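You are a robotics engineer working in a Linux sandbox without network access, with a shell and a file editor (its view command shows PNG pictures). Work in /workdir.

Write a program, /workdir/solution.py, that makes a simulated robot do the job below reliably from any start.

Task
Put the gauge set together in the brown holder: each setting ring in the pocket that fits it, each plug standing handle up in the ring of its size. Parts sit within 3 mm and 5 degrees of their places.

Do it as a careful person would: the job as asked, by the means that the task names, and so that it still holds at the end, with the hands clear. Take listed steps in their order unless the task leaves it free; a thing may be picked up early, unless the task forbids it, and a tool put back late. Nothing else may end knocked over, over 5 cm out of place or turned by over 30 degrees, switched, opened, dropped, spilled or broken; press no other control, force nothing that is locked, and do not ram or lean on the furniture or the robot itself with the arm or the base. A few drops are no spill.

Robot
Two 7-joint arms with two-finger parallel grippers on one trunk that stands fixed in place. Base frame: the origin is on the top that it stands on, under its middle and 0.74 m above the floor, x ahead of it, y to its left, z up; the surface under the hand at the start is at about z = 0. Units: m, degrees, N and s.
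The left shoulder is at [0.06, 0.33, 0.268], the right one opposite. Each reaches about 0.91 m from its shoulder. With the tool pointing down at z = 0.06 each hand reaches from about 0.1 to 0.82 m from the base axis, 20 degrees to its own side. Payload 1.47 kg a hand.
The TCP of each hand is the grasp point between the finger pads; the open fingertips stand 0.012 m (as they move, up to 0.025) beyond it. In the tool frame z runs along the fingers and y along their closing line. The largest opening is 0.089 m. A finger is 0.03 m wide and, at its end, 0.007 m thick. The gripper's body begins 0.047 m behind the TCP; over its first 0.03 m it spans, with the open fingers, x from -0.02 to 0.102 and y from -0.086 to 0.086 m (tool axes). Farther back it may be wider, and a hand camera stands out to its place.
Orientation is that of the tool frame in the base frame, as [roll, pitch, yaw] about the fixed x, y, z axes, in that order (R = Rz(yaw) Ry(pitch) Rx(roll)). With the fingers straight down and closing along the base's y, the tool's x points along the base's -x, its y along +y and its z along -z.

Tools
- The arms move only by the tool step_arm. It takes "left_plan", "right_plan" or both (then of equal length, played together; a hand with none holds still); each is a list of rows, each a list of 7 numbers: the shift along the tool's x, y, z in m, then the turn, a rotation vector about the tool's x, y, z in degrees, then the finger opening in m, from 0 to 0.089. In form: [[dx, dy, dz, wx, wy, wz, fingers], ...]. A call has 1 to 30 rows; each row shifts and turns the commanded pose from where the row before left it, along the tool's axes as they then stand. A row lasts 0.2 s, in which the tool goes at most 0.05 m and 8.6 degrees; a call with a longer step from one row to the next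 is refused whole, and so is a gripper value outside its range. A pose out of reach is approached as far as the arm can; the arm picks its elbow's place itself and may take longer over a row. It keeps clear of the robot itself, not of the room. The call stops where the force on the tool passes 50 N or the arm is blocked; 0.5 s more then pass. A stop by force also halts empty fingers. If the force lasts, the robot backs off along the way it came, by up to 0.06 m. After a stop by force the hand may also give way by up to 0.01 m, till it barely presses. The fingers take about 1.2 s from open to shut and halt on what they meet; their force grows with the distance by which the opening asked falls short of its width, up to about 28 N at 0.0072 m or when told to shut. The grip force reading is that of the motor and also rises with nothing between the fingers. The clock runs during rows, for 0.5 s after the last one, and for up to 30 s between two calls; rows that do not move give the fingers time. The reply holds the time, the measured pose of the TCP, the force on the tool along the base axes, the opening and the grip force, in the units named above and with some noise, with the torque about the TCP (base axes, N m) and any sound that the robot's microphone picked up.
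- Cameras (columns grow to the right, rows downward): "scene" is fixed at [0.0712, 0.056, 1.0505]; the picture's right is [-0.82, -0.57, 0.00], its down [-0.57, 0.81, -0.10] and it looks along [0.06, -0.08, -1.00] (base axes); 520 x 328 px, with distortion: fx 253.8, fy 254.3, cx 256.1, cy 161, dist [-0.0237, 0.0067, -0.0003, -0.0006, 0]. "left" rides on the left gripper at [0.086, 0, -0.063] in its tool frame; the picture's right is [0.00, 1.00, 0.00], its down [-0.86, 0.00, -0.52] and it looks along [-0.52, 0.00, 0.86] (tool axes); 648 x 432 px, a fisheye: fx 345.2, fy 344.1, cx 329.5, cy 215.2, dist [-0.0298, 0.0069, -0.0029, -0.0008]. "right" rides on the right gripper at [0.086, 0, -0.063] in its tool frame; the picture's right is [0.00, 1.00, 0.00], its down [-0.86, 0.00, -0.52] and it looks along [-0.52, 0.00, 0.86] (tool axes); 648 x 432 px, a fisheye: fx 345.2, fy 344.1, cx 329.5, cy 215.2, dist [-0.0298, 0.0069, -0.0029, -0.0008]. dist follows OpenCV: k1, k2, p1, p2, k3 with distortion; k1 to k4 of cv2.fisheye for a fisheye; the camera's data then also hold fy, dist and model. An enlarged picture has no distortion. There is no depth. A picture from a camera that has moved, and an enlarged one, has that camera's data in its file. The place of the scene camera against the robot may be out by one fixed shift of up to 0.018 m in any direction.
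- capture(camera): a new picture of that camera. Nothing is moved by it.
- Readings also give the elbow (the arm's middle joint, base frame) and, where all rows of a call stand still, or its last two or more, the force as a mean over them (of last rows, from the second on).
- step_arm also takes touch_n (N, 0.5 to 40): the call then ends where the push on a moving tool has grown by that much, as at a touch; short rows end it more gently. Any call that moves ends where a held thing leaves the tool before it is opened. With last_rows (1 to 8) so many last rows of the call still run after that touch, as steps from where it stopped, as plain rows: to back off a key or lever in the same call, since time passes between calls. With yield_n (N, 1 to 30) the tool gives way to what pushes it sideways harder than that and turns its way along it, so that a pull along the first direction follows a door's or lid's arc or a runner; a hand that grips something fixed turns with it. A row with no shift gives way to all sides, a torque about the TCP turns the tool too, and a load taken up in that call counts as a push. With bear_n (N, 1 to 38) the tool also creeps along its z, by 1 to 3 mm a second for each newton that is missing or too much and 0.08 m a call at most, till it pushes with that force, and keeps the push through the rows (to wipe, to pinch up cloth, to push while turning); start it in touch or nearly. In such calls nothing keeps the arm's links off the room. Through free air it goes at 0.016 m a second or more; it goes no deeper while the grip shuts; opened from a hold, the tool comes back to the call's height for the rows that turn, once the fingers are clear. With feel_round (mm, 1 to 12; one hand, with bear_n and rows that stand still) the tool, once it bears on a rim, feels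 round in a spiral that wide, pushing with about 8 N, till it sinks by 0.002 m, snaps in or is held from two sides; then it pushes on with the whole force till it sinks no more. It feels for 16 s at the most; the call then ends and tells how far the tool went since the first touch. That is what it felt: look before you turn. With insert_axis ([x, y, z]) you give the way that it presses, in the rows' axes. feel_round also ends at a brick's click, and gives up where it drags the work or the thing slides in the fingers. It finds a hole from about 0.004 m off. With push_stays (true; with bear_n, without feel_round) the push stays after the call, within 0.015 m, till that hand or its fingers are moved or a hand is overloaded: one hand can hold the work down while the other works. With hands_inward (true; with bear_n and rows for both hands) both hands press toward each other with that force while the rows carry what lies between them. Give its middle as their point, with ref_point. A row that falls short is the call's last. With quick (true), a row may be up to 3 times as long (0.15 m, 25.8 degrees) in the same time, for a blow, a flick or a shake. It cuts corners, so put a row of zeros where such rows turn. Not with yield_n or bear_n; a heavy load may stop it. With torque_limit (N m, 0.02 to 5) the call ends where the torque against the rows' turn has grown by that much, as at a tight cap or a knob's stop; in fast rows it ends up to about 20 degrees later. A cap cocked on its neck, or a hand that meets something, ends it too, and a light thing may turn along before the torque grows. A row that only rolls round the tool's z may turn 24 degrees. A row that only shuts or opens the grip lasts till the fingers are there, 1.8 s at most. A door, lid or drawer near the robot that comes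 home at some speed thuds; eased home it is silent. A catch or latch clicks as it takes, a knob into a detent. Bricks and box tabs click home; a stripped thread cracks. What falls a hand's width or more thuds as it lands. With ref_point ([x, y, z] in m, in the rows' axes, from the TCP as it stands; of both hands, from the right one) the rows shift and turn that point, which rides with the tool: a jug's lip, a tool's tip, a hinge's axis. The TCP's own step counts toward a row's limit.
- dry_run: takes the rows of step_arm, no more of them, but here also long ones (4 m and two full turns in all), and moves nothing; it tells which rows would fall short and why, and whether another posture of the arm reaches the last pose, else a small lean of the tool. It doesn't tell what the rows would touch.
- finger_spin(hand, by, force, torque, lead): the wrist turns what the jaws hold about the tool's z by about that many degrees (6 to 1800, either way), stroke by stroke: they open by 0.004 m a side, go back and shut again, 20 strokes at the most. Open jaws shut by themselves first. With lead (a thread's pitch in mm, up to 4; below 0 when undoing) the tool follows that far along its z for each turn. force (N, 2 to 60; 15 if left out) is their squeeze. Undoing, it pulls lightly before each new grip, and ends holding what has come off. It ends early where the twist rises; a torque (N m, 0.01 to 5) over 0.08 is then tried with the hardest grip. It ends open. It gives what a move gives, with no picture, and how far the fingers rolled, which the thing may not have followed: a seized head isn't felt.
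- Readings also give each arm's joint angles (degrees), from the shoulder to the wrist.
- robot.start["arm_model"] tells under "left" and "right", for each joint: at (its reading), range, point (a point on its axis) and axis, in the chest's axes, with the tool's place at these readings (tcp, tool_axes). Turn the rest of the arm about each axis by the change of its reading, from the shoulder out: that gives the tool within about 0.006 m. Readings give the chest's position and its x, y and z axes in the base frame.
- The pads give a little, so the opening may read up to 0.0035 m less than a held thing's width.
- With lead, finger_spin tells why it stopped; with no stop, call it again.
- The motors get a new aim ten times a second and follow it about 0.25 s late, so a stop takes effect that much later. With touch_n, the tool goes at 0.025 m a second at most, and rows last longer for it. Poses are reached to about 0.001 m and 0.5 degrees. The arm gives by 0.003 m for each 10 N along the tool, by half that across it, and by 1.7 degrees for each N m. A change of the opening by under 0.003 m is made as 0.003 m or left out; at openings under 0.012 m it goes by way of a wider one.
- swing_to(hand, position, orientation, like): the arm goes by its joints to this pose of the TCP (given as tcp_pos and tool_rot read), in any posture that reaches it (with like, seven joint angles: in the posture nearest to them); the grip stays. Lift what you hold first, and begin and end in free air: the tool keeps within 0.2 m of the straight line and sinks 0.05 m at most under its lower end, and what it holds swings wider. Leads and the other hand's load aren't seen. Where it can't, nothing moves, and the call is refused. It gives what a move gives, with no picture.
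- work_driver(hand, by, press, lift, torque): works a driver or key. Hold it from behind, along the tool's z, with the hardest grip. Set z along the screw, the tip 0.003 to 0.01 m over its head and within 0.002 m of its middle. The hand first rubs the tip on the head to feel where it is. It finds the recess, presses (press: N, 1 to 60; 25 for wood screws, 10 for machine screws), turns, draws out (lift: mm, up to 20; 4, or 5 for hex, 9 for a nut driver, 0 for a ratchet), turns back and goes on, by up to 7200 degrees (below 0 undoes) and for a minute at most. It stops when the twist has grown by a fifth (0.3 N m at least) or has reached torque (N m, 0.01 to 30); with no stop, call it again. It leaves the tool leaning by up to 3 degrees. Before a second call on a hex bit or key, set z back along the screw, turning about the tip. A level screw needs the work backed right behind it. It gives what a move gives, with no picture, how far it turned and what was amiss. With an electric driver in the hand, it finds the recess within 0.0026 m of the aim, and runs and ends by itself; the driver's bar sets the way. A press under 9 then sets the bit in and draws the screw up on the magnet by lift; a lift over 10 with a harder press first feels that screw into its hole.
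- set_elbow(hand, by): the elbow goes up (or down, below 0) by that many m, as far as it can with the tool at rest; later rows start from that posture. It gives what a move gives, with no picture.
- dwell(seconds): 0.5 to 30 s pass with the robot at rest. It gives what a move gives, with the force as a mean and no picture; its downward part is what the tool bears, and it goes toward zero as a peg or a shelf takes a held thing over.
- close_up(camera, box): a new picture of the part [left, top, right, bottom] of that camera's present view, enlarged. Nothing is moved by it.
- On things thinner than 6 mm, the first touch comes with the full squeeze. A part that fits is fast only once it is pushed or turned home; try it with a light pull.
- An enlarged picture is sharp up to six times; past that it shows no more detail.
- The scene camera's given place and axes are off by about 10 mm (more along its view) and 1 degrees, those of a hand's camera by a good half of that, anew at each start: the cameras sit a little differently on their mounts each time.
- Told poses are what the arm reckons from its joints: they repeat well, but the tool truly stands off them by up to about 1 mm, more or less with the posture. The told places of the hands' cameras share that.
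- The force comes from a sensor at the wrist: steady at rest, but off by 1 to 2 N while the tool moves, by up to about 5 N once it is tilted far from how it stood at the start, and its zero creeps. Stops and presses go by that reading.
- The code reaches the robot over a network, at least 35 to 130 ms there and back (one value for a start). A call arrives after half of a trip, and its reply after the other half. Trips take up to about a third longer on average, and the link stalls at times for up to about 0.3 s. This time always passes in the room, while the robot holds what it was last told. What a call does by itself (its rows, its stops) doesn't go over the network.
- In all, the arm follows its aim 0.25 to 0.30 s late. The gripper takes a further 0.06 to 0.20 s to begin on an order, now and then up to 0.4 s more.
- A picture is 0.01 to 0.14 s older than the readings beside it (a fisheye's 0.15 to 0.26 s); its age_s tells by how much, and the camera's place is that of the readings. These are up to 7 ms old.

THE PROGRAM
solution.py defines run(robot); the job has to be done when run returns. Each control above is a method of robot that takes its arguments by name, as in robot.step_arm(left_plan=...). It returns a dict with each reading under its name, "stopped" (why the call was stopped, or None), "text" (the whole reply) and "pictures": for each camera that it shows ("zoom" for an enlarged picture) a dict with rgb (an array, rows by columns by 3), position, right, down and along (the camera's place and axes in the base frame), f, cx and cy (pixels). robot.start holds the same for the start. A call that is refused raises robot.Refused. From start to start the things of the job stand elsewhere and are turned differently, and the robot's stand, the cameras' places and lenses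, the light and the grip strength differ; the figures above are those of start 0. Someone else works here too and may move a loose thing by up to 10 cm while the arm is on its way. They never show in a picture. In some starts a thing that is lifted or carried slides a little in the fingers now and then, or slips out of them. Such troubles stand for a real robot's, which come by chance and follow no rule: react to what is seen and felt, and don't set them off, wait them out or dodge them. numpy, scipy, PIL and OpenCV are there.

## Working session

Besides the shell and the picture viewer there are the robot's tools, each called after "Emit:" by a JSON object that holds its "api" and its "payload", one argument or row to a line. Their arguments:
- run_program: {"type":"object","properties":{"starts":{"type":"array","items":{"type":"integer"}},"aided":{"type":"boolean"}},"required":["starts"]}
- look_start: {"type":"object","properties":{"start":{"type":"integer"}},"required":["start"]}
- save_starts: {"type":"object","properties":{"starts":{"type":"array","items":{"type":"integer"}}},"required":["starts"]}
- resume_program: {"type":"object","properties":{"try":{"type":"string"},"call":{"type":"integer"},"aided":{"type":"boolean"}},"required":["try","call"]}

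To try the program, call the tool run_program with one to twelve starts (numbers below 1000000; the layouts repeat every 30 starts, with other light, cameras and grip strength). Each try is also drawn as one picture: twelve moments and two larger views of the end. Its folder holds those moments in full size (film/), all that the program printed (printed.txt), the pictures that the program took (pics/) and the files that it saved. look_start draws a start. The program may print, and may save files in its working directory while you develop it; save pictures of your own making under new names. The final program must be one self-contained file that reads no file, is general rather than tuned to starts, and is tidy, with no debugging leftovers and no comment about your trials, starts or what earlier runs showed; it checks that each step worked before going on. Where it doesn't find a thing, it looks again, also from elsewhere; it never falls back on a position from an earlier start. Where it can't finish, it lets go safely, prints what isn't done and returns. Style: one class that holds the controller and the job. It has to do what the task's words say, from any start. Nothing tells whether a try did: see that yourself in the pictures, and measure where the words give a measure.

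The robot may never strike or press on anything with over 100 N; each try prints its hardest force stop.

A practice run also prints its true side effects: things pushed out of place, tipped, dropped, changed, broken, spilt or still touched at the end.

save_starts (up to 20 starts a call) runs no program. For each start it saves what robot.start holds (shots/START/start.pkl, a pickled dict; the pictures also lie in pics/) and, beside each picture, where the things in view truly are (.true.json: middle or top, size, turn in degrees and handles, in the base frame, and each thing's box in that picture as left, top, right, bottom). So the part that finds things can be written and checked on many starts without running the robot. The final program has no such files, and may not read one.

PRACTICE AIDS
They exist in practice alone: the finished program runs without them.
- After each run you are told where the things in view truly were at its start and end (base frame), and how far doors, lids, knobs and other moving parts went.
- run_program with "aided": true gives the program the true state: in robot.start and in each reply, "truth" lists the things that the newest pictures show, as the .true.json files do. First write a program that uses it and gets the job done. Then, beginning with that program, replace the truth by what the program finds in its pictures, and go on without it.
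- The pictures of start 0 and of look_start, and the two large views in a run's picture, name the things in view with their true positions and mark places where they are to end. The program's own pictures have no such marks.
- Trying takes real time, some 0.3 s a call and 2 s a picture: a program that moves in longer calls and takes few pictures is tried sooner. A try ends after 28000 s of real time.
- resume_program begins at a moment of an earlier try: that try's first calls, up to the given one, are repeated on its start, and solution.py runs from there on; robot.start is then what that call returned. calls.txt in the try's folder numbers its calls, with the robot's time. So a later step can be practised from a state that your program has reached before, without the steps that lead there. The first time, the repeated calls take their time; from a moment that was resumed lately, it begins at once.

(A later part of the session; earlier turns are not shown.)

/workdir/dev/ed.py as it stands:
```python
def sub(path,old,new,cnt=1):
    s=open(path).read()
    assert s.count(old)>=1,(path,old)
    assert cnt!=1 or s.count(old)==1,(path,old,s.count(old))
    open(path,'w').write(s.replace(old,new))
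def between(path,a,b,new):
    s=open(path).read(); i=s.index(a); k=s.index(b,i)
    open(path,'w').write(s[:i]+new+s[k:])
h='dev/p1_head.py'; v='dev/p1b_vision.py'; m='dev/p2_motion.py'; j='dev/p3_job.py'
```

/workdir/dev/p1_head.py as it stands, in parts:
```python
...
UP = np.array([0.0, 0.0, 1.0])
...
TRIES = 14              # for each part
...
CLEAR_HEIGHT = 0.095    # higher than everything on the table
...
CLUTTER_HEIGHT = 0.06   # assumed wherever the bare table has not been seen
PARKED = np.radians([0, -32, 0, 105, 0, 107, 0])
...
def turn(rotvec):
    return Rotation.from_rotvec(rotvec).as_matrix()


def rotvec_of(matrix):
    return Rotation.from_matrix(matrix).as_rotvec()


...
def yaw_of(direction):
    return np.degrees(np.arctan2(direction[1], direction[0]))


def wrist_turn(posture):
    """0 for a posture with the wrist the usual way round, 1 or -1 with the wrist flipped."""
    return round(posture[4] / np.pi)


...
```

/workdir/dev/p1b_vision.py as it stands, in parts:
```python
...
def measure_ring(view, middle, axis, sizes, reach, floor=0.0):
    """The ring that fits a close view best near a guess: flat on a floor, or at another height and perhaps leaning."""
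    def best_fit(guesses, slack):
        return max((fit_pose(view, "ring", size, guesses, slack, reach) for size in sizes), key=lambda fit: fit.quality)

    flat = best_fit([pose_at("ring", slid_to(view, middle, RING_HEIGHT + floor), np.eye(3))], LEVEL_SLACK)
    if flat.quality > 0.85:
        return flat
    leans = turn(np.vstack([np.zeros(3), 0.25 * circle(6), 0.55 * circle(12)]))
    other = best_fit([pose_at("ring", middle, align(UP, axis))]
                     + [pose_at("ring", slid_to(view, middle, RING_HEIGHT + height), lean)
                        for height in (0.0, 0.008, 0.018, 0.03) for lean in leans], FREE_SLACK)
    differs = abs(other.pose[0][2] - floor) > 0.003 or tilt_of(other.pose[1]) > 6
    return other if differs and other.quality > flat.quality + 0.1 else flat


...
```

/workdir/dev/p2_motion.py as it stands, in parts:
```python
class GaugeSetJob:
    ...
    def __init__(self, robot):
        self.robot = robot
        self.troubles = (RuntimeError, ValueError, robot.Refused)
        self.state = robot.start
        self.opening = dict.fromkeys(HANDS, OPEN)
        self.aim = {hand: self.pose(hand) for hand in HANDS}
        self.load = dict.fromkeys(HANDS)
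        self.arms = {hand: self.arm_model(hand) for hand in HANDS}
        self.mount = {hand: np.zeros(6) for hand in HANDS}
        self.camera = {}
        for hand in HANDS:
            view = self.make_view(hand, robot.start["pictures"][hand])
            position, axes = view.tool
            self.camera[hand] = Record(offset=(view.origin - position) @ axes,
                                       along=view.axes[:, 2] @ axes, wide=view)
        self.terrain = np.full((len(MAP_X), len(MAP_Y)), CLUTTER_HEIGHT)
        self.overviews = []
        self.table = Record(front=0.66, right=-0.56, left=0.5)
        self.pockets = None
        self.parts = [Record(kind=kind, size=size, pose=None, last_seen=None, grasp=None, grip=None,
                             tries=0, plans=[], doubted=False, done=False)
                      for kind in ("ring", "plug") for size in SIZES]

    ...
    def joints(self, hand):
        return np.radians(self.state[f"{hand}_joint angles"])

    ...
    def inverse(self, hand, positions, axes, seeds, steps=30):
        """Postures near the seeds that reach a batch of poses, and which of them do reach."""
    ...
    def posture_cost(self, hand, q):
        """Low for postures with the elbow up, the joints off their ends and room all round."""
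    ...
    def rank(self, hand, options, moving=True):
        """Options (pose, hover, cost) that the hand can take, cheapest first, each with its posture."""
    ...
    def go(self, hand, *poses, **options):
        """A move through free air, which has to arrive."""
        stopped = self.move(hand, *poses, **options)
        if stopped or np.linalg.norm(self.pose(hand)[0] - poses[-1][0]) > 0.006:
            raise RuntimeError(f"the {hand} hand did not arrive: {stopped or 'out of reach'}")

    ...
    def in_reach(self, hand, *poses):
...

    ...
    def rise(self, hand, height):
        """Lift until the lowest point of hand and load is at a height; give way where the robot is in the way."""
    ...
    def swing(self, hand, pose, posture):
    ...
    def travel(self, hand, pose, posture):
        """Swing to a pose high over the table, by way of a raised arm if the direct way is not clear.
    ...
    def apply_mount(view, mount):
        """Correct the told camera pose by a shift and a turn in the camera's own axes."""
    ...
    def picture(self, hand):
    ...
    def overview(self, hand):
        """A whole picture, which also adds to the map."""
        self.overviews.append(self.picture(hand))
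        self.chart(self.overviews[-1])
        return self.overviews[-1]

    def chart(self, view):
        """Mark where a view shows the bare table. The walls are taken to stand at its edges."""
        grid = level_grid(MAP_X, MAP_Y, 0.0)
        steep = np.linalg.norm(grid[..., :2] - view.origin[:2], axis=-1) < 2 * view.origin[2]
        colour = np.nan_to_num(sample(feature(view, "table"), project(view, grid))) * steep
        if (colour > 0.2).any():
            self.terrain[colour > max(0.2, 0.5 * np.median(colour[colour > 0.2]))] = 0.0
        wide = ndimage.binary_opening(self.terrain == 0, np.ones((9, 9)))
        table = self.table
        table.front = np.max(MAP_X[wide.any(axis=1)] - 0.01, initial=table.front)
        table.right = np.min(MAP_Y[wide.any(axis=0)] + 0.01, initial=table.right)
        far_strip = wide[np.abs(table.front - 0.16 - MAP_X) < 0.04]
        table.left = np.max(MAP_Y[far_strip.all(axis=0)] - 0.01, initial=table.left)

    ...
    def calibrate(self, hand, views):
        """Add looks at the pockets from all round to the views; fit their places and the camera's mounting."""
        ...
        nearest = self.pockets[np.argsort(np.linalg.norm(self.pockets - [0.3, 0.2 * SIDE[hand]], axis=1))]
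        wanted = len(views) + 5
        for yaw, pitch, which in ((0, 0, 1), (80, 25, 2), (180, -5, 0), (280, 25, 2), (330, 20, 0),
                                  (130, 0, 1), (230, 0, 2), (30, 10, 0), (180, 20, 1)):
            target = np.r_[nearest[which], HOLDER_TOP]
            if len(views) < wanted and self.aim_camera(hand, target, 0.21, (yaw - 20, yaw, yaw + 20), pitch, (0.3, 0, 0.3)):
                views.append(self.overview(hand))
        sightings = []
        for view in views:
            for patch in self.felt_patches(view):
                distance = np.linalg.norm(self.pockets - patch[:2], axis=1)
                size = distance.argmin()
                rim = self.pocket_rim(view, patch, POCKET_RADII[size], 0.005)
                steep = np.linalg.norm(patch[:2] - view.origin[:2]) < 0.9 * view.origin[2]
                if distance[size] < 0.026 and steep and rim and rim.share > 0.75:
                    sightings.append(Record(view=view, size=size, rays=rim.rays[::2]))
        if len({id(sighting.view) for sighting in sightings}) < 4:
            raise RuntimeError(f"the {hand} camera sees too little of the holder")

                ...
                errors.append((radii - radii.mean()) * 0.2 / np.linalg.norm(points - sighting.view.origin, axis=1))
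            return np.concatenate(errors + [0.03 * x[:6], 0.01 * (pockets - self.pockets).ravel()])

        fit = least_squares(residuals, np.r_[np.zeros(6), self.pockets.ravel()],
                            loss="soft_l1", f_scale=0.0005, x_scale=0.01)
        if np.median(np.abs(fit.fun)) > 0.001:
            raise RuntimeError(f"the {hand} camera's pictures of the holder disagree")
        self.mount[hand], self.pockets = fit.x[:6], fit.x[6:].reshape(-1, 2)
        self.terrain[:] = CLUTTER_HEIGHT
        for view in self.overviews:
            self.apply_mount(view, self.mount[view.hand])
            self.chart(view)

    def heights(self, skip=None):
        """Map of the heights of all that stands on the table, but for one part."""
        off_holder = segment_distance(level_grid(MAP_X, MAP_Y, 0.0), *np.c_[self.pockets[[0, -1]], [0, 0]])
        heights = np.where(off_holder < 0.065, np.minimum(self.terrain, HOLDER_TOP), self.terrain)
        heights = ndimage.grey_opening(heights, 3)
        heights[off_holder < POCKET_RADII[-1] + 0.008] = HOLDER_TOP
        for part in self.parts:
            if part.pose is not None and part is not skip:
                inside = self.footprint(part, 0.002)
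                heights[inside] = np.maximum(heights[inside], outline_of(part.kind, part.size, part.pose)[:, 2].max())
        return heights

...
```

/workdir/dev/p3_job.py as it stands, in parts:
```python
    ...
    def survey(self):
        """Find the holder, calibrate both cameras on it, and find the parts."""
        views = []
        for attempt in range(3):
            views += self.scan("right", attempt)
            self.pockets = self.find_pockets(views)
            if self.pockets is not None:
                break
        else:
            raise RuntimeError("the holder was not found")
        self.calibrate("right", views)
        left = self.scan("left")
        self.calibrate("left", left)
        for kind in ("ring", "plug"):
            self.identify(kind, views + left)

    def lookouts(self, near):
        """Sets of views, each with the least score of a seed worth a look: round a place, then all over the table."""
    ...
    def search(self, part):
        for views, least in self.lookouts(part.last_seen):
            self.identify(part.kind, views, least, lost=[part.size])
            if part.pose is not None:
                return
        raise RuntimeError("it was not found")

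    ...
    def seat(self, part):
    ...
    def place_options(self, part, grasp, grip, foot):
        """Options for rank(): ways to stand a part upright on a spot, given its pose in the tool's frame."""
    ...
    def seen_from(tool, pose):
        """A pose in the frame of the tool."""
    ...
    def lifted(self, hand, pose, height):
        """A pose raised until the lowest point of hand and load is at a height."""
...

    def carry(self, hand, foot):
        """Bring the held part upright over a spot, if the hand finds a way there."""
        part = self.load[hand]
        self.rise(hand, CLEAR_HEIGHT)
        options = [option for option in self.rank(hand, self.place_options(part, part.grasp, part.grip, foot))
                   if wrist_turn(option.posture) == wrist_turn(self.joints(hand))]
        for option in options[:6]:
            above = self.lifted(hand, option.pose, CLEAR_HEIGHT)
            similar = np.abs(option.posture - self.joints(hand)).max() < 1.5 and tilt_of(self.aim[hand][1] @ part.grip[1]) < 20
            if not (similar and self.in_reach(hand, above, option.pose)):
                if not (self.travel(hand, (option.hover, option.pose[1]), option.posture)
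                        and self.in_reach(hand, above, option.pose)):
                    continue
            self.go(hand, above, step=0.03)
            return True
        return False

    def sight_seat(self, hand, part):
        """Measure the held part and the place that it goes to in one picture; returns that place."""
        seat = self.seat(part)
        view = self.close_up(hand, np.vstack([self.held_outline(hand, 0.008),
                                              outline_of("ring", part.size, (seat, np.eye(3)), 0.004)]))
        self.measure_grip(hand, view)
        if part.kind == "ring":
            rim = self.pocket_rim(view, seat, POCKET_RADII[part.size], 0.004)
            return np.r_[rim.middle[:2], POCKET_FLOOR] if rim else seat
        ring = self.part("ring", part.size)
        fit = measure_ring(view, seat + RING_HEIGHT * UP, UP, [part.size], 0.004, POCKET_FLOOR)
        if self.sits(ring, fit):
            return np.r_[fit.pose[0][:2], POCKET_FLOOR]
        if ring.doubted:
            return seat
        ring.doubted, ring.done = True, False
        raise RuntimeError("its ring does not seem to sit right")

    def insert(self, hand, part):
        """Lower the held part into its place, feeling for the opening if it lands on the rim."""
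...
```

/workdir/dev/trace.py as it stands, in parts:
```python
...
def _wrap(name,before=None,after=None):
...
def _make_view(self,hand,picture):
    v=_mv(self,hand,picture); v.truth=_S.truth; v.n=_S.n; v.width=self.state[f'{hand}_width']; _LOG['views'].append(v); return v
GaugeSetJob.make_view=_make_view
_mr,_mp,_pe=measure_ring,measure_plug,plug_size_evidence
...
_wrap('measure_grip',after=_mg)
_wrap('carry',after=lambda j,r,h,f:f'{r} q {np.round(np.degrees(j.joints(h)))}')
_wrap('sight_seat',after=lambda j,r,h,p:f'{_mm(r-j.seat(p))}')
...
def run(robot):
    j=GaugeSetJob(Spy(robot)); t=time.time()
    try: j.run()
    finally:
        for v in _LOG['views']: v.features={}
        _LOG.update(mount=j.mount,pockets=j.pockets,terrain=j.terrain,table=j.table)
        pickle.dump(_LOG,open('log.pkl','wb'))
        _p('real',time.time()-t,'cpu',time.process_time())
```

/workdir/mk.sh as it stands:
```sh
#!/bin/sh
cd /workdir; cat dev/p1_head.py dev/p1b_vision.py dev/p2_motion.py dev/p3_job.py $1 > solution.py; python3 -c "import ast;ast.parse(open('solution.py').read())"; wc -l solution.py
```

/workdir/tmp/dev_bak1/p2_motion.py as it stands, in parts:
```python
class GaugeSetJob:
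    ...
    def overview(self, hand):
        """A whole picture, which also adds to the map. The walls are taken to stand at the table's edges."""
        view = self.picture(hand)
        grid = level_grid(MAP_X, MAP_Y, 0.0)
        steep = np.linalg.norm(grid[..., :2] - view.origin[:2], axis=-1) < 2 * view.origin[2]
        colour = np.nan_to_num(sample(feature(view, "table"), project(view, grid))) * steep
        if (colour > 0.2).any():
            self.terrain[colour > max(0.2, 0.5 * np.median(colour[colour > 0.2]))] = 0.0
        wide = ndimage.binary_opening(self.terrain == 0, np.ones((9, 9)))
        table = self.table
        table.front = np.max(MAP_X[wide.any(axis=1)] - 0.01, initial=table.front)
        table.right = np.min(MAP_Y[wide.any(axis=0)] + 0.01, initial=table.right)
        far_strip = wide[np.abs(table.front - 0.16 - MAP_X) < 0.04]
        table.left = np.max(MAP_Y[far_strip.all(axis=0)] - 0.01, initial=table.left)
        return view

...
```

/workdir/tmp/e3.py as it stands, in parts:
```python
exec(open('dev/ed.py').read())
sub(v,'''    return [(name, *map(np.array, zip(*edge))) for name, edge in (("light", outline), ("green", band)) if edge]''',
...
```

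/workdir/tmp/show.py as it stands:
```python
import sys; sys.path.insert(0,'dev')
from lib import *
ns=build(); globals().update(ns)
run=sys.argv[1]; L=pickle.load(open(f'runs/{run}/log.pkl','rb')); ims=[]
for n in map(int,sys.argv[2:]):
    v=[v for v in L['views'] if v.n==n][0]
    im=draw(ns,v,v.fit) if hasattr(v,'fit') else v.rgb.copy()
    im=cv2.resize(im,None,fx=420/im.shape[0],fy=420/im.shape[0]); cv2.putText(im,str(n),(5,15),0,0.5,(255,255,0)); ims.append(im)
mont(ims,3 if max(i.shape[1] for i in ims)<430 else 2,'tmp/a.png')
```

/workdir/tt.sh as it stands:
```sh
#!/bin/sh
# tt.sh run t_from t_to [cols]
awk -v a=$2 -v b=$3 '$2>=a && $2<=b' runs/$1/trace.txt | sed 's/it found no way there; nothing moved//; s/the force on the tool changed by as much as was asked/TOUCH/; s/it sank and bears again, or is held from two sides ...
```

```bash
cd /workdir; T=$(grep "assemble the 16 mm ring" runs/019_start44/trace.txt | head -1 | awk '{print $2}'); ./tt.sh 019_start44 $T 560 | grep -v "measure ring.*q0.[0-5]" | grep -v "recover" | cut -c1-220 | head -70
```

```text
234 315.5 measure ring1 q0.77 sh[1. 1.] at [274.5, 9.3, 12.0] tilt 0.0 err [-0.5, -0.7, 0.0] true tilt 0
234 315.5 sits -> True off [-1.0, 0.1, 0.0]
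234 315.5 assemble the 16 mm ring
234 315.5 plan_grasp -> left cost 4.9 direct True stands True w 0.044 open 0.070 aside 0.0 z [ 0. 0. -1.] q [ 64. -30. -43. 147. 157. -57. -22.]
240 323.1 measure ring2 q0.78 sh[1. 0.96] at [235.2, 315.4, 0.0] tilt 0.0 err [1.2, 0.4, 0.0] true tilt 0
242 328.8 step_arm left {'touch_n': 4} [235.2, 315.3, 32.0] F [-0.9, 0.0, 0.4] w 0.07 [] 
243 328.8 !! it is no longer where it was
245 331.3 assemble the 16 mm ring
245 331.3 search [0.23522967 0.3153603 0.01804766]
250 338.4 measure ring2 q0.82 sh[1. 1.] at [170.7, 178.8, 39.1] tilt 4.6 err [17.3, 14.2, 39.1] true tilt 0
250 338.4 measure ring2 q0.86 sh[1. 1.] at [164.2, 317.2, 0.0] tilt 0.0 err [0.2, -0.8, 0.0] true tilt 0
250 338.4 inspect ring 1.65 [164.2, 317.2, 18.0] [ 0. -0. 1.]
251 338.4 REFUSED swing_to [0.171 0.322 0.156] [ -12. -72. 0. 174. 7. 91. -153.]
253 343.6 REFUSED swing_to [0.171 0.322 0.156] [ -12. -72. 0. 174. 7. 91. -153.]
255 347.3 REFUSED swing_to [0.171 0.322 0.156] [ -12. -72. 0. 174. 7. 91. -153.]
256 347.3 REFUSED swing_to [0.171 0.322 0.156] [ 50. -37. -44. 157. 166. -61. 62.]
258 349.7 REFUSED swing_to [0.171 0.322 0.156] [ 50. -37. -44. 157. 166. -61. 62.]
260 356.0 REFUSED swing_to [0.171 0.322 0.156] [ 50. -37. -44. 157. 166. -61. 62.]
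261 356.0 REFUSED swing_to [0.17 0.312 0.156] [ 7. -70. 12. 173. 4. 90. 150.]
263 387.8 REFUSED swing_to [0.17 0.312 0.156] [ 7. -70. 12. 173. 4. 90. 150.]
265 391.8 REFUSED swing_to [0.17 0.312 0.156] [ 7. -70. 12. 173. 4. 90. 150.]
266 391.8 REFUSED swing_to [0.171 0.322 0.156] [ -11. -22. -2. 157. -173. -59. 23.]
268 392.8 REFUSED swing_to [0.171 0.322 0.156] [ -11. -22. -2. 157. -173. -59. 23.]
270 397.2 REFUSED swing_to [0.171 0.322 0.156] [ -11. -22. -2. 157. -173. -59. 23.]
271 397.2 REFUSED swing_to [0.185 0.309 0.152] [ -14. -35. 14. 161. -170. -54. 151.]
273 399.1 REFUSED swing_to [0.185 0.309 0.152] [ -14. -35. 14. 161. -170. -54. 151.]
275 402.8 REFUSED swing_to [0.185 0.309 0.152] [ -14. -35. 14. 161. -170. -54. 151.]
276 402.8 REFUSED swing_to [0.187 0.317 0.152] [ 31. -36. -15. 161. 169. -54. -155.]
278 404.4 REFUSED swing_to [0.187 0.317 0.152] [ 31. -36. -15. 161. 169. -54. -155.]
280 411.7 REFUSED swing_to [0.187 0.317 0.152] [ 31. -36. -15. 161. 169. -54. -155.]
281 411.7 REFUSED swing_to [0.187 0.317 0.152] [ -24. -36. 17. 161. -167. -55. 163.]
283 412.9 REFUSED swing_to [0.187 0.317 0.152] [ -24. -36. 17. 161. -167. -55. 163.]
285 420.4 REFUSED swing_to [0.187 0.317 0.152] [ -24. -36. 17. 161. -167. -55. 163.]
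286 420.4 REFUSED swing_to [0.185 0.325 0.152] [ 22. -35. -12. 161. 172. -54. -143.]
288 421.6 REFUSED swing_to [0.185 0.325 0.152] [ 22. -35. -12. 161. 172. -54. -143.]
290 428.8 REFUSED swing_to [0.185 0.325 0.152] [ 22. -35. -12. 161. 172. -54. -143.]
298 443.1 measure ring2 q0.88 sh[1. 1.] at [164.3, 319.0, 0.0] tilt 0.0 err [0.3, 1.0, 0.0] true tilt 0
298 443.1 measure ring2 q0.88 sh[1. 1.] at [171.1, 186.4, 23.8] tilt 0.8 err [17.1, 21.5, 23.8] true tilt 0
299 443.1 measure ring2 q0.71 sh[1. 1.] at [163.9, 318.6, 0.0] tilt 0.0 err [-0.1, 0.6, 0.0] true tilt 0
299 443.1 plan_grasp -> left cost 12.6 direct True stands True w 0.044 open 0.070 aside 0.0 z [-0.26 0. -0.97] q [ -85. -27. 72. 138. -157. -68. 150.]
302 452.5 swing_to right {} [230.3, 303.9, 159.2] F [8.2, -2.7, 2.2] w 0.0889 hand): the arm was blocked (arm near the other arm) [] (array([ 26., -6., 0., 103., 0., 69., 79.]), [76.1, 41.1, -1.2, 69.
302 452.5 !! the right hand was stopped on its way: stopped (left hand): the arm was blocked (arm near the other arm); the commanded pose is now the measured one
302 452.5 assemble the 16 mm ring
302 452.5 plan_grasp -> left cost 18.5 direct True stands True w 0.044 open 0.070 aside 0.0 z [-0.22 0.13 -0.97] q [ 103. -30. -71. 139. 152. -70. -158.]
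308 467.4 measure ring2 q0.73 sh[1. 0.96] at [164.2, 317.5, 0.1] tilt 0.0 err [0.2, -0.5, 0.1] true tilt 0
310 473.1 step_arm left {'touch_n': 4} [169.6, 314.7, 34.0] F [-0.7, -0.3, 0.7] w 0.07 [] 
311 473.1 measure ring2 q0.77 sh[0.81 1. ] at [162.6, 318.8, 0.0] tilt 0.0 err [-1.4, 0.8, 0.0] true tilt 0
312 474.6 step_arm left {'touch_n': 4} [168.7, 315.5, 34.1] F [-1.0, -0.7, 0.4] w 0.07 [] 
313 476.5 pick -> left cost 18.5 direct True q [ 119. -25. -88. 164. 141. -40. -141.] w 0.0437 grip [2.1, 0.0, 34.7]
314 476.5 dry left hand would fall short: row 1, 2, 3 (row 1: the arm would meet the robot's body; short by 0.019 m and 0.0 degrees; another posture of the arm reaches the last pose)
315 476.5 dry left hand would fall short: row 1, 2, 3 (row 1: the arm would meet the robot's body; short by 0.019 m and 0.0 degrees; another posture of the arm reaches the last pose)
316 476.5 dry left hand would fall short: row 1, 2, 3 (row 1: the arm would meet the robot's body; short by 0.019 m and 0.0 degrees; another posture of the arm reaches the last pose)
317 476.5 dry left hand would fall short: row 1 (row 1: the arm would meet the robot's body; short by 0.019 m and 0.0 degrees; another posture of the arm reaches the last pose)
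318 476.5 dry left hand would fall short: row 1 (row 1: the arm would meet the robot's body; short by 0.019 m and 0.0 degrees; another posture of the arm reaches the last pose)
319 476.5 dry left hand would fall short: row 2, 3 (row 2: the arm would meet the robot's body; short by 0.037 m and 0.0 degrees; another posture of the arm reaches the last pose)
321 478.8 step_arm left {} [192.4, 301.9, 122.6] F [-0.6, -0.8, 0.5] w 0.014 5 (left hand): the held thing left the tool [] 
321 478.8 !! the left hand did not arrive: stopped in row 5 (left hand): the held thing left the tool; the commanded pose is now the measured one
322 480.8 assemble the 16 mm ring
322 480.8 search [0.18640473 0.30522157 0.08853716]
325 482.5 REFUSED swing_to [0.193 0.31 0.228] [ -8. -64. 0. 160. 8. 96. -147.]
329 489.6 inspect ring 1.49 [169.0, 312.8, 23.6] [-0. -0. 1.]
330 489.6 REFUSED swing_to [0.175 0.318 0.156] [ -11. -70. 1. 174. 8. 90. -152.]
332 494.2 REFUSED swing_to [0.175 0.318 0.156] [ -11. -70. 1. 174. 8. 90. -152.]
334 495.3 REFUSED swing_to [0.175 0.318 0.156] [ -11. -70. 1. 174. 8. 90. -152.]
335 495.3 REFUSED swing_to [0.175 0.318 0.156] [ -22. -22. 8. 156. -169. -60. 19.]
337 497.7 REFUSED swing_to [0.175 0.318 0.156] [ -22. -22. 8. 156. -169. -60. 19.]
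339 502.0 REFUSED swing_to [0.175 0.318 0.156] [ -22. -22. 8. 156. -169. -60. 19.]
340 502.0 REFUSED swing_to [0.175 0.318 0.156] [ 51. -36. -44. 156. 166. -61. 63.]
342 503.1 REFUSED swing_to [0.175 0.318 0.156] [ 51. -36. -44. 156. 166. -61. 63.]
344 510.4 REFUSED swing_to [0.175 0.318 0.156] [ 51. -36. -44. 156. 166. -61. 63.]
```

```bash
cd /workdir; cat > tmp/slips.py <<'EOF'
import glob,re,sys
for f in sorted(glob.glob('runs/0*_start*/trace.txt')):
    if f[5:8]<sys.argv[1]: continue
    part=None; tp=None; L=open(f).read().split('\n'); out=[]; nc=ns=0
    for i,l in enumerate(L):
        w=l.split()
        if len(w)<3: continue
        if w[2]=='assemble': part=' '.join(w[4:])
        if 'pick ->' in l: tp=float(w[1]); npick=int(w[0])
        if 'left the tool' in l and w[2] in('step_arm','swing_to'):
            pos=re.search(r'\[([^]]*)\]',l).group(1)
            nxt=next((x for x in L[i:] if 'inspect' in x),'')
            out.append(f"{part} {w[2][:5]} +{float(w[1])-tp:.1f}s at {[round(float(x)) for x in pos.split(',')]} -> {re.findall(r'\[[^]]*\]',nxt)[:1]}")
    if out: print(f[5:-10],' | '.join(out))
EOF
python3 tmp/slips.py 010 2>&1 | cut -c1-700; for r in runs/019_start{39,46,47,49,54,59}; do python3 - $r <<'EOF'
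import sys
r=sys.argv[1]; calls={int(l.split()[0]):l.split()[3] for l in open(r+'/calls.txt') if l.split() and l.split()[0].isdigit()}
o=[]
for l in open(r+'/trace.txt'):
    w=l.split()
    if 'pick ->' in l: a=int(w[0]); ta=float(w[1])
    if 'carry ->' in l: o.append(f"{sum(calls[k]=='swing_to' for k in range(a+1,int(w[0])+1))}({float(w[1])-ta:.0f}s)")
print(r,' '.join(o))
EOF
done
```

```text
011_start6 12 mm ring step_ +3.3s at [136, 0, 127] -> ['[104.1, 22.6, 18.0]'] | 25 mm ring swing +5.5s at [387, 64, 200] -> ['[384.4, 91.1, 18.0]']
014_start15 25 mm ring step_ +1.7s at [339, 194, 118] -> ['[337.8, 194.9, 18.0]']
015_start12 25 mm ring step_ +1.7s at [261, 187, 124] -> ['[261.5, 187.5, 18.0]']
015_start7 25 mm plug step_ +1.7s at [565, -219, 153] -> ['[261.3, -222.6, 12.0]']
017_start7 12 mm ring step_ +1.5s at [424, -86, 109] -> ['[423.3, -84.7, 18.0]'] | 16 mm ring step_ +4.4s at [275, -153, 128] -> ['[280.5, -182.9, 18.0]'] | 16 mm plug step_ +1.9s at [375, -448, 118] -> ['[364.3, -427.1, 9.0]']
018_start12 16 mm ring step_ +1.7s at [456, -157, 116] -> ['[454.4, -156.1, 18.0]'] | 8 mm plug step_ +51.4s at [290, -56, 70] -> ['[262.4, -25.0, 9.0]'] | 12 mm plug step_ +1.4s at [413, -308, 103] -> ['[408.6, -312.2, 9.0]'] | 12 mm plug step_ +1.0s at [420, -306, 68] -> ['[407.4, -311.0, 9.0]'] | 12 mm plug step_ +1.9s at [396, -33, 160] -> ['[394.0, -36.9, 54.0]'] | 16 mm plug step_ +1.7s at [352, -154, 104] -> ['[326.7, -169.0, 9.0]'] | 25 mm plug step_ +1.9s at [394, -56, 102] -> ['[374.0, -53.3, 9.0]']
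018_start7 12 mm ring step_ +1.7s at [426, -81, 125] -> ['[413.8, -80.9, 23.7]'] | 12 mm ring step_ +1.6s at [413, -82, 110] -> ['[415.2, -81.1, 23.0]'] | 25 mm plug step_ +16.1s at [408, -56, 149] -> ['[352.0, -30.4, 9.0]']
019_start44 16 mm ring step_ +2.3s at [192, 302, 123] -> ['[169.0, 312.8, 23.6]'] | 16 mm ring swing +8.3s at [293, 41, 255] -> ['[313.7, 427.5, 18.0]']
019_start46 12 mm ring step_ +1.6s at [190, 243, 116] -> ['[191.1, 239.8, 18.0]'] | 12 mm ring step_ +1.6s at [190, 240, 120] -> ['[190.5, 239.1, 18.0]'] | 20 mm ring step_ +1.7s at [139, 6, 126] -> ['[138.9, 7.3, 18.0]'] | 20 mm ring step_ +3.6s at [199, -94, 124] -> ['[169.8, -43.4, 25.6]']
019_start59 8 mm ring step_ +4.5s at [274, -135, 128] -> ['[232.1, 1.4, 18.0]'] | 20 mm ring step_ +1.7s at [129, 163, 130] -> ['[122.5, 162.8, 24.4]']
runs/019_start39 0(4s) 0(4s) 0(5s) 0(5s) 0(6s) 0(6s) 0(6s) 0(5s) 0(7s) 0(6s)
runs/019_start46 0(5s) 2(10s) 0(4s) 0(5s) 0(6s) 0(6s) 1(8s) 1(11s) 0(4s) 0(5s) 0(6s) 0(4s)
runs/019_start47 0(4s) 0(4s) 0(5s) 0(5s) 0(6s) 0(6s) 0(6s) 0(5s) 0(5s) 0(5s)
runs/019_start49 0(5s) 1(10s) 0(5s) 0(6s) 0(7s) 0(40s) 0(7s) 0(6s) 0(6s) 0(5s)
runs/019_start54 2(9s) 0(5s) 0(5s) 0(5s) 0(5s) 0(5s) 0(7s) 0(5s) 0(7s) 0(6s)
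runs/019_start59 0(4s) 0(6s) 0(5s) 1(10s) 0(8s) 0(7s) 0(8s) 0(7s) 0(6s) 0(5s)
```

View /workdir/runs/019_start44/film.png

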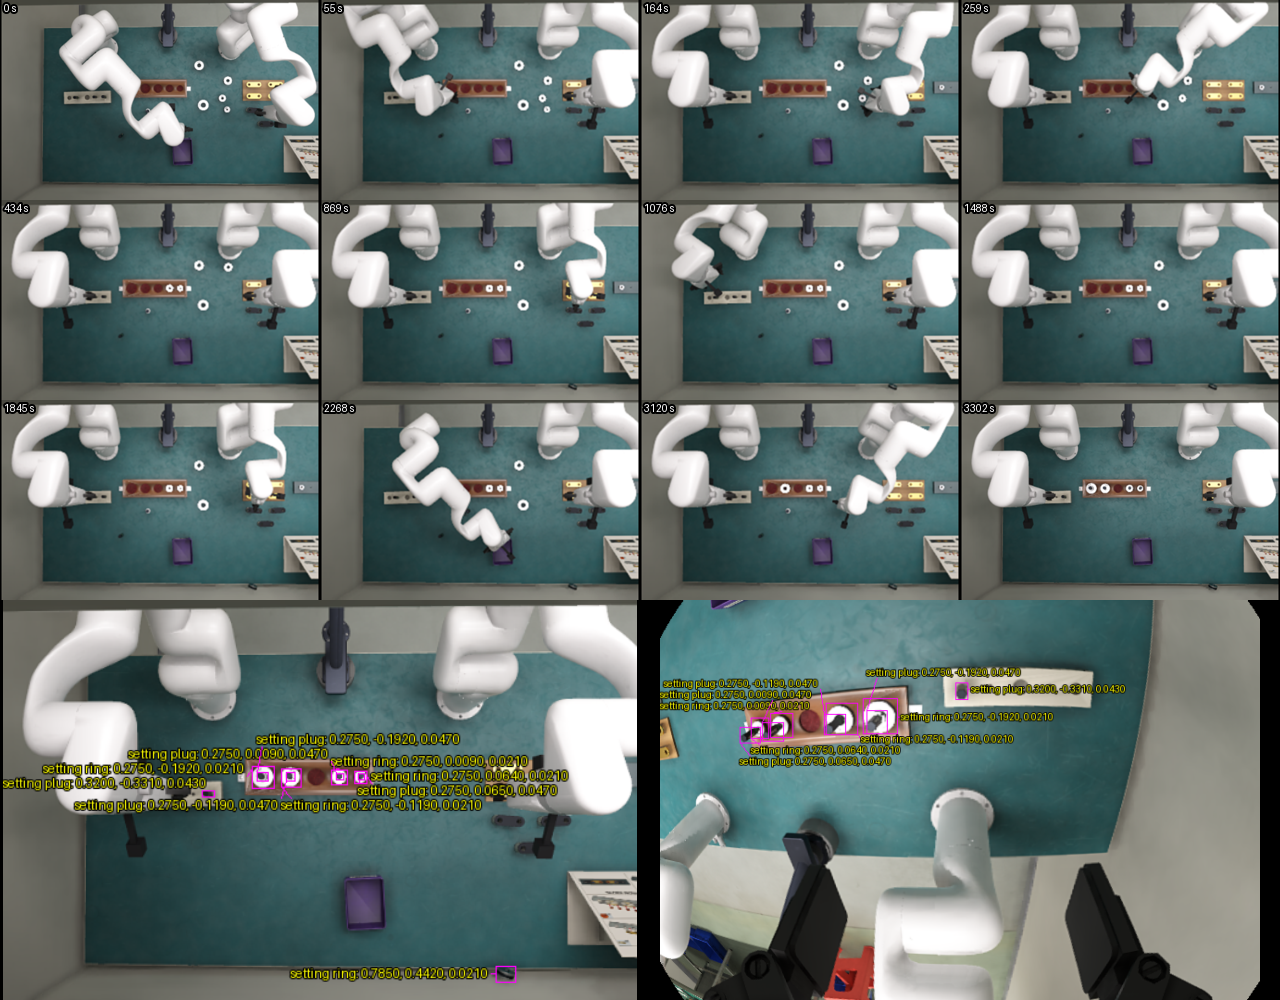

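```bash
cd /workdir; ./tt.sh 019_start44 560 700 | grep -v "measure ring.*q0.[0-5]" | grep -v "recover\|REFUSED" | cut -c1-220 | head -24; python3 - <<'EOF'
import sys; sys.path.insert(0,'dev')
from lib import *
L=pickle.load(open('runs/019_start44/log.pkl','rb'))
last=None
for v in L['views']:
    for t in v.truth:
        if 'ring' in t['name'] and t['size'][0]==0.044 and (t['centre'],t['tilt'])!=last: print(v.n,t['centre'],t['tilt']); last=(t['centre'],t['tilt'])
print(L['table'])
EOF
```

```text
372 561.5 plan_grasp -> left cost 38.8 direct True stands True w 0.044 open 0.070 aside 0.0 z [-0.22 0.13 -0.97] q [ 104. -29. -71. 139. 153. -70. -157.]
376 596.1 measure ring2 q0.75 sh[1. 0.96] at [170.3, 313.8, 0.1] tilt 0.0 err [0.3, -0.2, 0.1] true tilt 0
378 602.0 step_arm left {'touch_n': 4} [176.1, 310.8, 34.2] F [-0.7, -0.7, 0.6] w 0.07 [] 
379 602.0 measure ring2 q0.76 sh[0.79 1. ] at [169.6, 314.4, -0.0] tilt 0.0 err [-0.4, 0.4, -0.0] true tilt 0
380 603.6 step_arm left {'touch_n': 4} [176.1, 310.9, 34.0] F [-0.8, -0.5, 0.7] w 0.07 [] 
381 605.4 pick -> left cost 38.8 direct True q [ 122. -26. -91. 162. 141. -41. -141.] w 0.0437 grip [1.6, -0.0, 34.8]
386 613.7 swing_to left {} [293.3, 40.9, 255.2] F [-0.5, 0.3, 1.0] w 0.0038 hand): the held thing left the tool ['heard: thud'] (array([ 62., 37., 13., 78., 161., -77., 139.]), [66.0, 0.2, -6.2, 111.7
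386 613.7 !! the left hand was stopped on its way: stopped (left hand): the held thing left the tool; the commanded pose is now the measured one
387 615.7 assemble the 16 mm ring
387 615.7 search [0.30051096 0.03947571 0.2211779 ]
391 623.6 measure ring2 q0.81 sh[1. 1.] at [176.6, 157.1, 39.0] tilt 4.3 err [23.3, -8.1, 39.0] true tilt 0
425 677.0 measure ring2 q0.78 sh[1. 1.] at [183.9, 164.2, 37.9] tilt 4.3 err [30.5, -0.8, 37.9] true tilt 0
432 693.8 measure ring2 q0.76 sh[1. 1.] at [175.7, 144.7, 37.2] tilt 3.8 err [22.1, -20.8, 37.2] true tilt 0
4 [0.234, 0.315, 0.009] 0
243 [0.164, 0.318, 0.009] 0
329 [0.17, 0.314, 0.009] 0
391 [0.785, 0.442, 0.021] 96
namespace(front=np.float64(0.7700000000000008), right=np.float64(-0.6649999999999997), left=np.float64(0.6100000000000014))
```

```bash
cd /workdir; ls runs/019_start39; ls runs/019_start39/pics | head -8; ls runs/019_start39/pics | wc -l; ls runs/019_start44/pics | wc -l; grep -c "capture\|close_up" runs/019_start39/calls.txt runs/019_start44/calls.txt; ls runs/019_start39/pics | tail -4; python3 - <<'EOF'
import sys; sys.path.insert(0,'dev')
from lib import *
L=pickle.load(open('runs/019_start39/log.pkl','rb'))
print([v.n for v in L['views'][:8]],len(L['views']),sum(v.dist is not None for v in L['views']))
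v=L['views'][2]
import glob
for f in sorted(glob.glob('runs/019_start39/pics/*.png'))[:6]:
    im=cv2.imread(f)[...,::-1]; print(f,im.shape, im.shape==v.rgb.shape and np.abs(im.astype(int)-v.rgb).max())
EOF
./tt.sh 019_start44 443 453 400 | tail -4 | cut -c1-330; ./tt.sh 019_start46 600 720 | grep -B6 -A4 "sit right" | cut -c1-200
```

```text
calls.txt
film
film.png
log.pkl
pics
printed.txt
solution.py
trace.txt
000_left.json
000_left.png
000_right.json
000_right.png
000_scene.json
000_scene.png
005_right.json
005_right.png
196
1022
runs/019_start39/calls.txt:95
runs/019_start44/calls.txt:508
493_zoom.json
493_zoom.png
498_zoom.json
498_zoom.png
[0, 0, 4, 7, 10, 13, 16, 19] 97 32
runs/019_start39/pics/000_left.png (432, 648, 3) 245
runs/019_start39/pics/000_right.png (432, 648, 3) 249
runs/019_start39/pics/000_scene.png (328, 520, 3) False
runs/019_start39/pics/005_right.png (432, 648, 3) 0
runs/019_start39/pics/008_right.png (432, 648, 3) 220
runs/019_start39/pics/012_right.png (432, 648, 3) 222
302 452.5 recover 
302 452.5 recover 
302 452.5 assemble the 16 mm ring
302 452.5 plan_grasp -> left cost 18.5 direct True stands True w 0.044 open 0.070 aside 0.0 z [-0.22 0.13 -0.97] q [ 103. -30. -71. 139. 152. -70. -158.]
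480 700.4 step_arm right {'touch_n': 4} [286.0, -541.6, 73.7] F [0.5, 0.4, 0.1] w 0.0408 [] 
481 702.0 pick -> right cost 0.7 direct True q [-44. -14. 1. 161. 1. 33. 108.] w 0.0144 grip [0.1, 0.0, 64.9]
488 709.7 carry -> True q [ 42. -24. 6. 152. 3. 52. 120.]
489 709.7 measure_grip -> [firm 0.87 0.94] plug1 q0.87 sh[0.98 1. ] at [275.3, -92.9, 93.6] tilt 0.1 err [1.4, 0.0, 1.6] true tilt 0 grip [1.7, -0.6, 65.9] axis [ 0. -0.]
489 709.7 measure ring1 q0.93 sh[1. 1.] at [275.2, -91.6, 15.1] tilt 0.6 err [0.2, -0.5, 3.1] true tilt 0
489 709.7 sits -> False off [0.8, -0.3, 3.1]
489 709.7 !! its ring does not seem to sit right
489 709.7 recover 
489 709.7 set_aside right
491 712.7 carry -> True q [ 37. 2. 4. 127. -0. 52. 117.]
492 712.7 measure_grip -> [firm 0.93 0.97] plug1 q0.93 sh[1. 1.] at [399.9, -29.8, 94.1] tilt 0.0 err [1.0, 0.2, 1.1] true tilt 0 grip [1.7, -0.3, 66.5] axis [ 0. -0.]
```

```bash
cd /workdir; cat > tmp/e4.py <<'EOF'
exec(open('dev/ed.py').read())
# memory
sub(m,"        self.overviews = []\n","")
between(m,"        self.overviews.append(self.picture(hand))","\n    def chart","""        view = self.picture(hand)
        self.chart(view)
        return view
""")
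between(m,"        self.terrain[:] = CLUTTER_HEIGHT\n        for view in self.overviews","\n    def heights","""        for view in views:
            self.apply_mount(view, self.mount[hand])
""")
sub(j,"""        self.calibrate("left", left)
""","""        self.calibrate("left", left)
        self.terrain[:] = CLUTTER_HEIGHT
        for view in views + left:
            self.chart(view)
""")
sub(v,"differs = abs(other.pose[0][2] - floor) > 0.003","differs = abs(other.pose[0][2] - floor) > 0.0045")
sub(j,"""        raise RuntimeError("it was not found")""","""        part.tries += TRIES // 2
        raise RuntimeError("it was not found")""")
between(j,'    def carry(self, hand, foot):','    def sight_seat','''    def low_path(self, hand, option):
        """Poses that lead just clear of all things to above an option, turning either way round, or None."""
        (position, axes), (goal, goal_axes) = self.aim[hand], self.lifted(hand, option.pose, CLEAR_HEIGHT)
        short = np.radians((yaw_of(goal_axes[:, 1]) - yaw_of(axes[:, 1]) + 180) % 360 - 180)
        for yaw in (short, short - np.copysign(2 * np.pi, short)):
            rest = rotvec_of(axes.T @ turn(-yaw * UP) @ goal_axes)
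            poses = [(position + t * (goal - position), turn(t * yaw * UP) @ axes @ turn(t * rest)) for t in np.arange(1, 9) / 8]
            path = [self.lifted(hand, pose, CLEAR_HEIGHT) for pose in poses]
            q = self.joints(hand)[None]
            limit = max(self.posture_cost(hand, np.vstack([q, option.posture]))) + 3
            for pose in path:
                q, reached = self.inverse(hand, pose[0][None], pose[1][None], q)
                if not (reached and self.posture_cost(hand, q) < limit):
                    break
            else:
                if self.in_reach(hand, *path, option.pose):
                    return path
        return None

    def carry(self, hand, foot):
        """Bring the held part upright over a spot: low and slowly, so that it can't fall far, or else with a swing."""
        part = self.load[hand]
        self.rise(hand, CLEAR_HEIGHT)
        options = [option for option in self.rank(hand, self.place_options(part, part.grasp, part.grip, foot))
                   if wrist_turn(option.posture) == wrist_turn(self.joints(hand))]
        for option in options:
            if option.cost < options[0].cost + 6 and (path := self.low_path(hand, option)):
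                self.go(hand, *path, step=0.025)
                return True
        for option in options[:6]:
            above = self.lifted(hand, option.pose, CLEAR_HEIGHT)
            if self.travel(hand, (option.hover, option.pose[1]), option.posture) and self.in_reach(hand, above, option.pose):
                self.go(hand, above, step=0.025)
                return True
        return False

''')
t='dev/trace.py'
sub(t,"v.width=self.state[f'{hand}_width']; _LOG['views'].append(v); return v","v.width=self.state[f'{hand}_width']\n    v.light=Record(**{**vars(v),'rgb':None,'features':{},'hidden':np.packbits(v.hidden)}); _LOG['views'].append(v.light); return v")
sub(t,"v.fit=f","v.light.fit=f",3)
sub(t,"        for v in _LOG['views']: v.features={}\n","")
sub(t,"'cpu',time.process_time())","'cpu',time.process_time(),'rss',__import__('resource').getrusage(0).ru_maxrss//1024)")
sub(t,"_wrap('carry',","_wrap('low_path',after=lambda j,r,h,o:f'{r is not None} {o.cost:.1f} {np.round(np.degrees(o.posture))}')\n_wrap('carry',")
open('dev/lib.py','a').write('''

def load(run,keep=lambda v:True):
    d=f'/workdir/runs/{run}'; L=pickle.load(open(d+'/log.pkl','rb'))
    files=sorted([f for f in glob.glob(d+'/pics/*.png') if '/000_' not in f],key=lambda f:int(f.split('/')[-1].split('_')[0]))
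    files=[d+'/pics/000_right.png',d+'/pics/000_left.png']+files
    for v,f in zip(L['views'],files):
        if v.rgb is None and keep(v):
            v.rgb=cv2.imread(f)[...,::-1].copy(); h,w=v.rgb.shape[:2]; v.hidden=np.unpackbits(v.hidden)[:h*w].reshape(h,w).astype(bool)
    return L
''')
sub('tmp/show.py',"L=pickle.load(open(f'runs/{run}/log.pkl','rb'))","L=load(run,lambda v:str(v.n) in sys.argv)")
EOF
python3 tmp/e4.py; ./mk.sh dev/trace.py; cat tmp/t15.py
```

```text
1629 solution.py
import os; os.environ['OMP_NUM_THREADS']='1'; os.environ['OPENBLAS_NUM_THREADS']='1'
import sys; sys.path.insert(0,'dev')
from lib import *
ns=build(); globals().update(ns)
import time
from multiprocessing import Pool
def things(s):
    T={}
    for c in ('scene','left','right'):
        for t in json.load(open(f'shots/{s}/pics/000_{c}.true.json'))['things']: T[(t['name'],tuple(t['centre']))]=t
    return list(T.values())
def one(s):
    st=pickle.load(open(f'shots/{s}/start.pkl','rb')); j=GaugeSetJob(Record(start=st,Refused=Exception)); T=things(s)
    tub=[t['centre'] for t in T if 'tub' in t['name']]
    if tub: tub=tub[0]
    else:
        k=min([t['centre'] for t in T if 'inner link' in t['name']],key=lambda c:c[1]); tub=[k[0]+0.21,k[1]-0.375]
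    j.pockets=np.array([[tub[0]-0.325,tub[1]-0.010-d] for d in (0,.055,.116,.183,.256)]); j.terrain[:]=0
    j.table.right=tub[1]-0.74; j.table.front=tub[0]+0.165
    for t in T:
        if 'ring' in t['name']: p=j.part('ring',int(np.argmin(abs(np.array(RING_DIAMETERS)-t['size'][0])))); p.pose=(np.array(t['centre'])-[0,0,.009],np.eye(3))
        if 'plug' in t['name']:
            k={(16,14):0,(17,14):1,(17,16):2,(20,20):3,(25,25):4}[tuple(round(x*1000) for x in t['size'][:2])]
            j.part('plug',k).pose=(np.array(t['centre'])-[0,0,.035],turn(np.radians(t['yaw'])*UP))
    out=[]; t0=time.time()
    for p in j.parts:
        if p.pose is None: out.append('?'); continue
        pl=j.plan_grasp(p)
        if not pl: out.append('NONE'); continue
        b=pl; pitch=np.degrees(np.arcsin(b.pose[1][2,0]))
        out.append(f"{b.hand[0]}{b.cost:.0f}{'' if b.direct else 'S'}{'' if abs(pitch)<1 else '(%d)'%round(pitch)}{'F' if abs(b.posture[4])>1.6 else ''}")
        p.pose=(j.seat(p),np.eye(3))
    return f"{s:2d} "+' '.join(f'{o:9s}' for o in out)+f' {time.time()-t0:.0f}s'
with Pool(2) as P:
    for r in P.imap(one,range(30)): print(r,flush=True)
```

```bash
cd /workdir; python3 - <<'EOF'
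s=open('tmp/t15.py').read()
s=s.replace("""        p.pose=(j.seat(p),np.eye(3))
""","""        h=b.hand; p.grasp=b; p.grip=j.seen_from(b.pose,p.pose); p.pose=None; j.load[h]=p; j.state=dict(j.state); j.state[h+'_width']=b.width
        up=j.lifted(h,b.pose,CLEAR_HEIGHT); q,_=j.inverse(h,up[0][None],up[1][None],b.posture[None]); j.state[h+'_joint angles']=np.degrees(q[0]); j.aim[h]=up
        j.in_reach=lambda *a:True; res=[]; j.go=lambda h,*path,**k:res.append(round(sum(np.degrees(np.linalg.norm(rotvec_of(a[1].T@c[1]))) for a,c in zip((up,)+path,path)))); j.travel=lambda *a:res.append('SW') or True
        j.carry(h,j.seat(p)); out[-1]+=f':{res[0] if res else "X"}'; j.load[h]=None
        j.state[h+'_joint angles']=np.degrees(PARKED); p.pose=(j.seat(p),np.eye(3))
""").replace("{o:9s}","{o:11s}")
open('tmp/t45.py','w').write(s)
EOF
timeout 570 python3 tmp/t45.py 2>&1 | tail -32 | cut -c1-170 | sed 's/  */ /g'
```

```text
 0 r0:15 r0:30 r0:30 r2:105 l1:0 r2:48 r1:108 r0:33 r1:70 r5F:33 11s
 1 l0:30 r1:15 l1:30 l1:60 r2:0 r2:76 r1:106 r1:91 r1:38 r1:4 12s
 2 r0:0 r0:30 r1:15 r1:15 r6(-15):75 r1:69 r1:69 r0:54 r0:5 r1:61 13s
 3 l5F:SW l1:15 l0:15 l0:15 l3:SW r2:68 r1:113 r1:53 r3:119 l3(-15):26 14s
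 4 r0:15 r1:15 l0:15 l7F:SW l1:60 r2:82 r1:97 r1:82 r1:51 r5F:SW 13s
 5 l0:45 l5F:45 l0:15 r5F:60 r5F:15 r2:75 r1:105 r2:45 r3(-15):74 r3(-15):14 14s
 6 l0:15 r0:30 l1:30 l1:15 r3:15 r2:77 r1:107 r0:77 r6(-15):15 r1:17 13s
 7 l0:15 l0:15 r1:15 l1:15 r2:30 r2:89 r1:119 r1:44 r1:32 r2:16 12s
 8 l0:15 r0:15 r1:90 l1:60 r7:30 r3:102 r1:72 r4:57 r1:16 r1:14 12s
 9 r0:15 r0:30 r1:45 l1:0 l1:75 r2:60 r1:105 r0:30 r1:28 r5F:34 12s
10 r0:15 r1:0 r1:30 l2:45 l4:SW r6(-15):283 r1:SW r5(-15):88 l1:1 r5F:SW 15s
11 l1:45 r1:15 l1:0 l0:30 r5F:30 r3:103 r1:118 r2:73 r3:50 r5F:45 12s
12 l1:45 l0:45 l0:15 l1:0 r4:60 r2:81 r1:111 r0:36 r1:15 r1:2 12s
13 l0:0 l0:15 l1:30 r6(-15):105 r2:60 r2:85 r1:115 r0:40 r1:53 r1:18 13s
14 l1:30 l0:60 l5F:SW r1:90 l1:60 r2:73 r1:103 r0:43 r0:52 l0:18 12s
15 l1:45 l1:45 l13F:30 l1:75 l0:30 r4:63 r2:93 l1:3 r0:16 r0:17 14s
16 r5:30 r1:15 r0:30 l1:30 r2:30 r2:77 r1:107 r1:92 r1:34 r1:24 12s
17 l0:15 l0:15 l1:30 l1:30 r2:60 r2:52 r1:52 r1:37 r1:65 r3:51 12s
18 l0:15 l0:15 l1:30 l1:30 r2:30 r2:63 r1:93 r1:78 r1:26 r1:2 12s
19 l1:45 r2:105 l0:15 l0:45 l1:75 r3:80 r1:110 r1:50 r0:41 l0:9 11s
20 l0:0 r0:15 r0:30 l2:SW l1:45 r2:74 r1:104 r0:44 r0:61 r2:54 13s
21 r1:30 r1:15 r3:0 r4:60 r2:90 r2:67 r1:112 r1:37 r1:20 r1:5 12s
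22 r1:30 r1:105 r1:15 r2:60 r2:30 r2:76 r1:76 r1:46 r2:31 r4:14 12s
23 l0:30 l0:30 r1:105 l0:15 r2:30 r2:71 r1:101 r0:41 r6(-15):17 r1:41 14s
24 r5F:15 r0:30 l1:0 l1:0 r2:0 r2:46 r0:76 r0:46 r1:61 r2:73 12s
25 l2:15 r1:75 r0:30 l0:30 r6(-15):30 r3:44 r1:104 r3:44 r0:40 r1:16 13s
26 r0:15 l1:90 l0:15 l5F:15 l7F:240 r2:59 r1:74 r0:44 l1:13 r4(-15):SW 13s
27 l0:15 r1:105 r1:30 l1:45 l1:30 r2:62 r1:107 r0:47 r1:22 r12(-30):17 14s
28 r1:15 l0:15 r0:30 l1:45 r2:30 r2:71 r1:101 r1:26 r1:30 r1:44 11s
29 r0:30 r1:30 r1:15 r6(-15):75 r2:30 r2:71 r1:71 r1:41 r2:50 r1:7 12s
```

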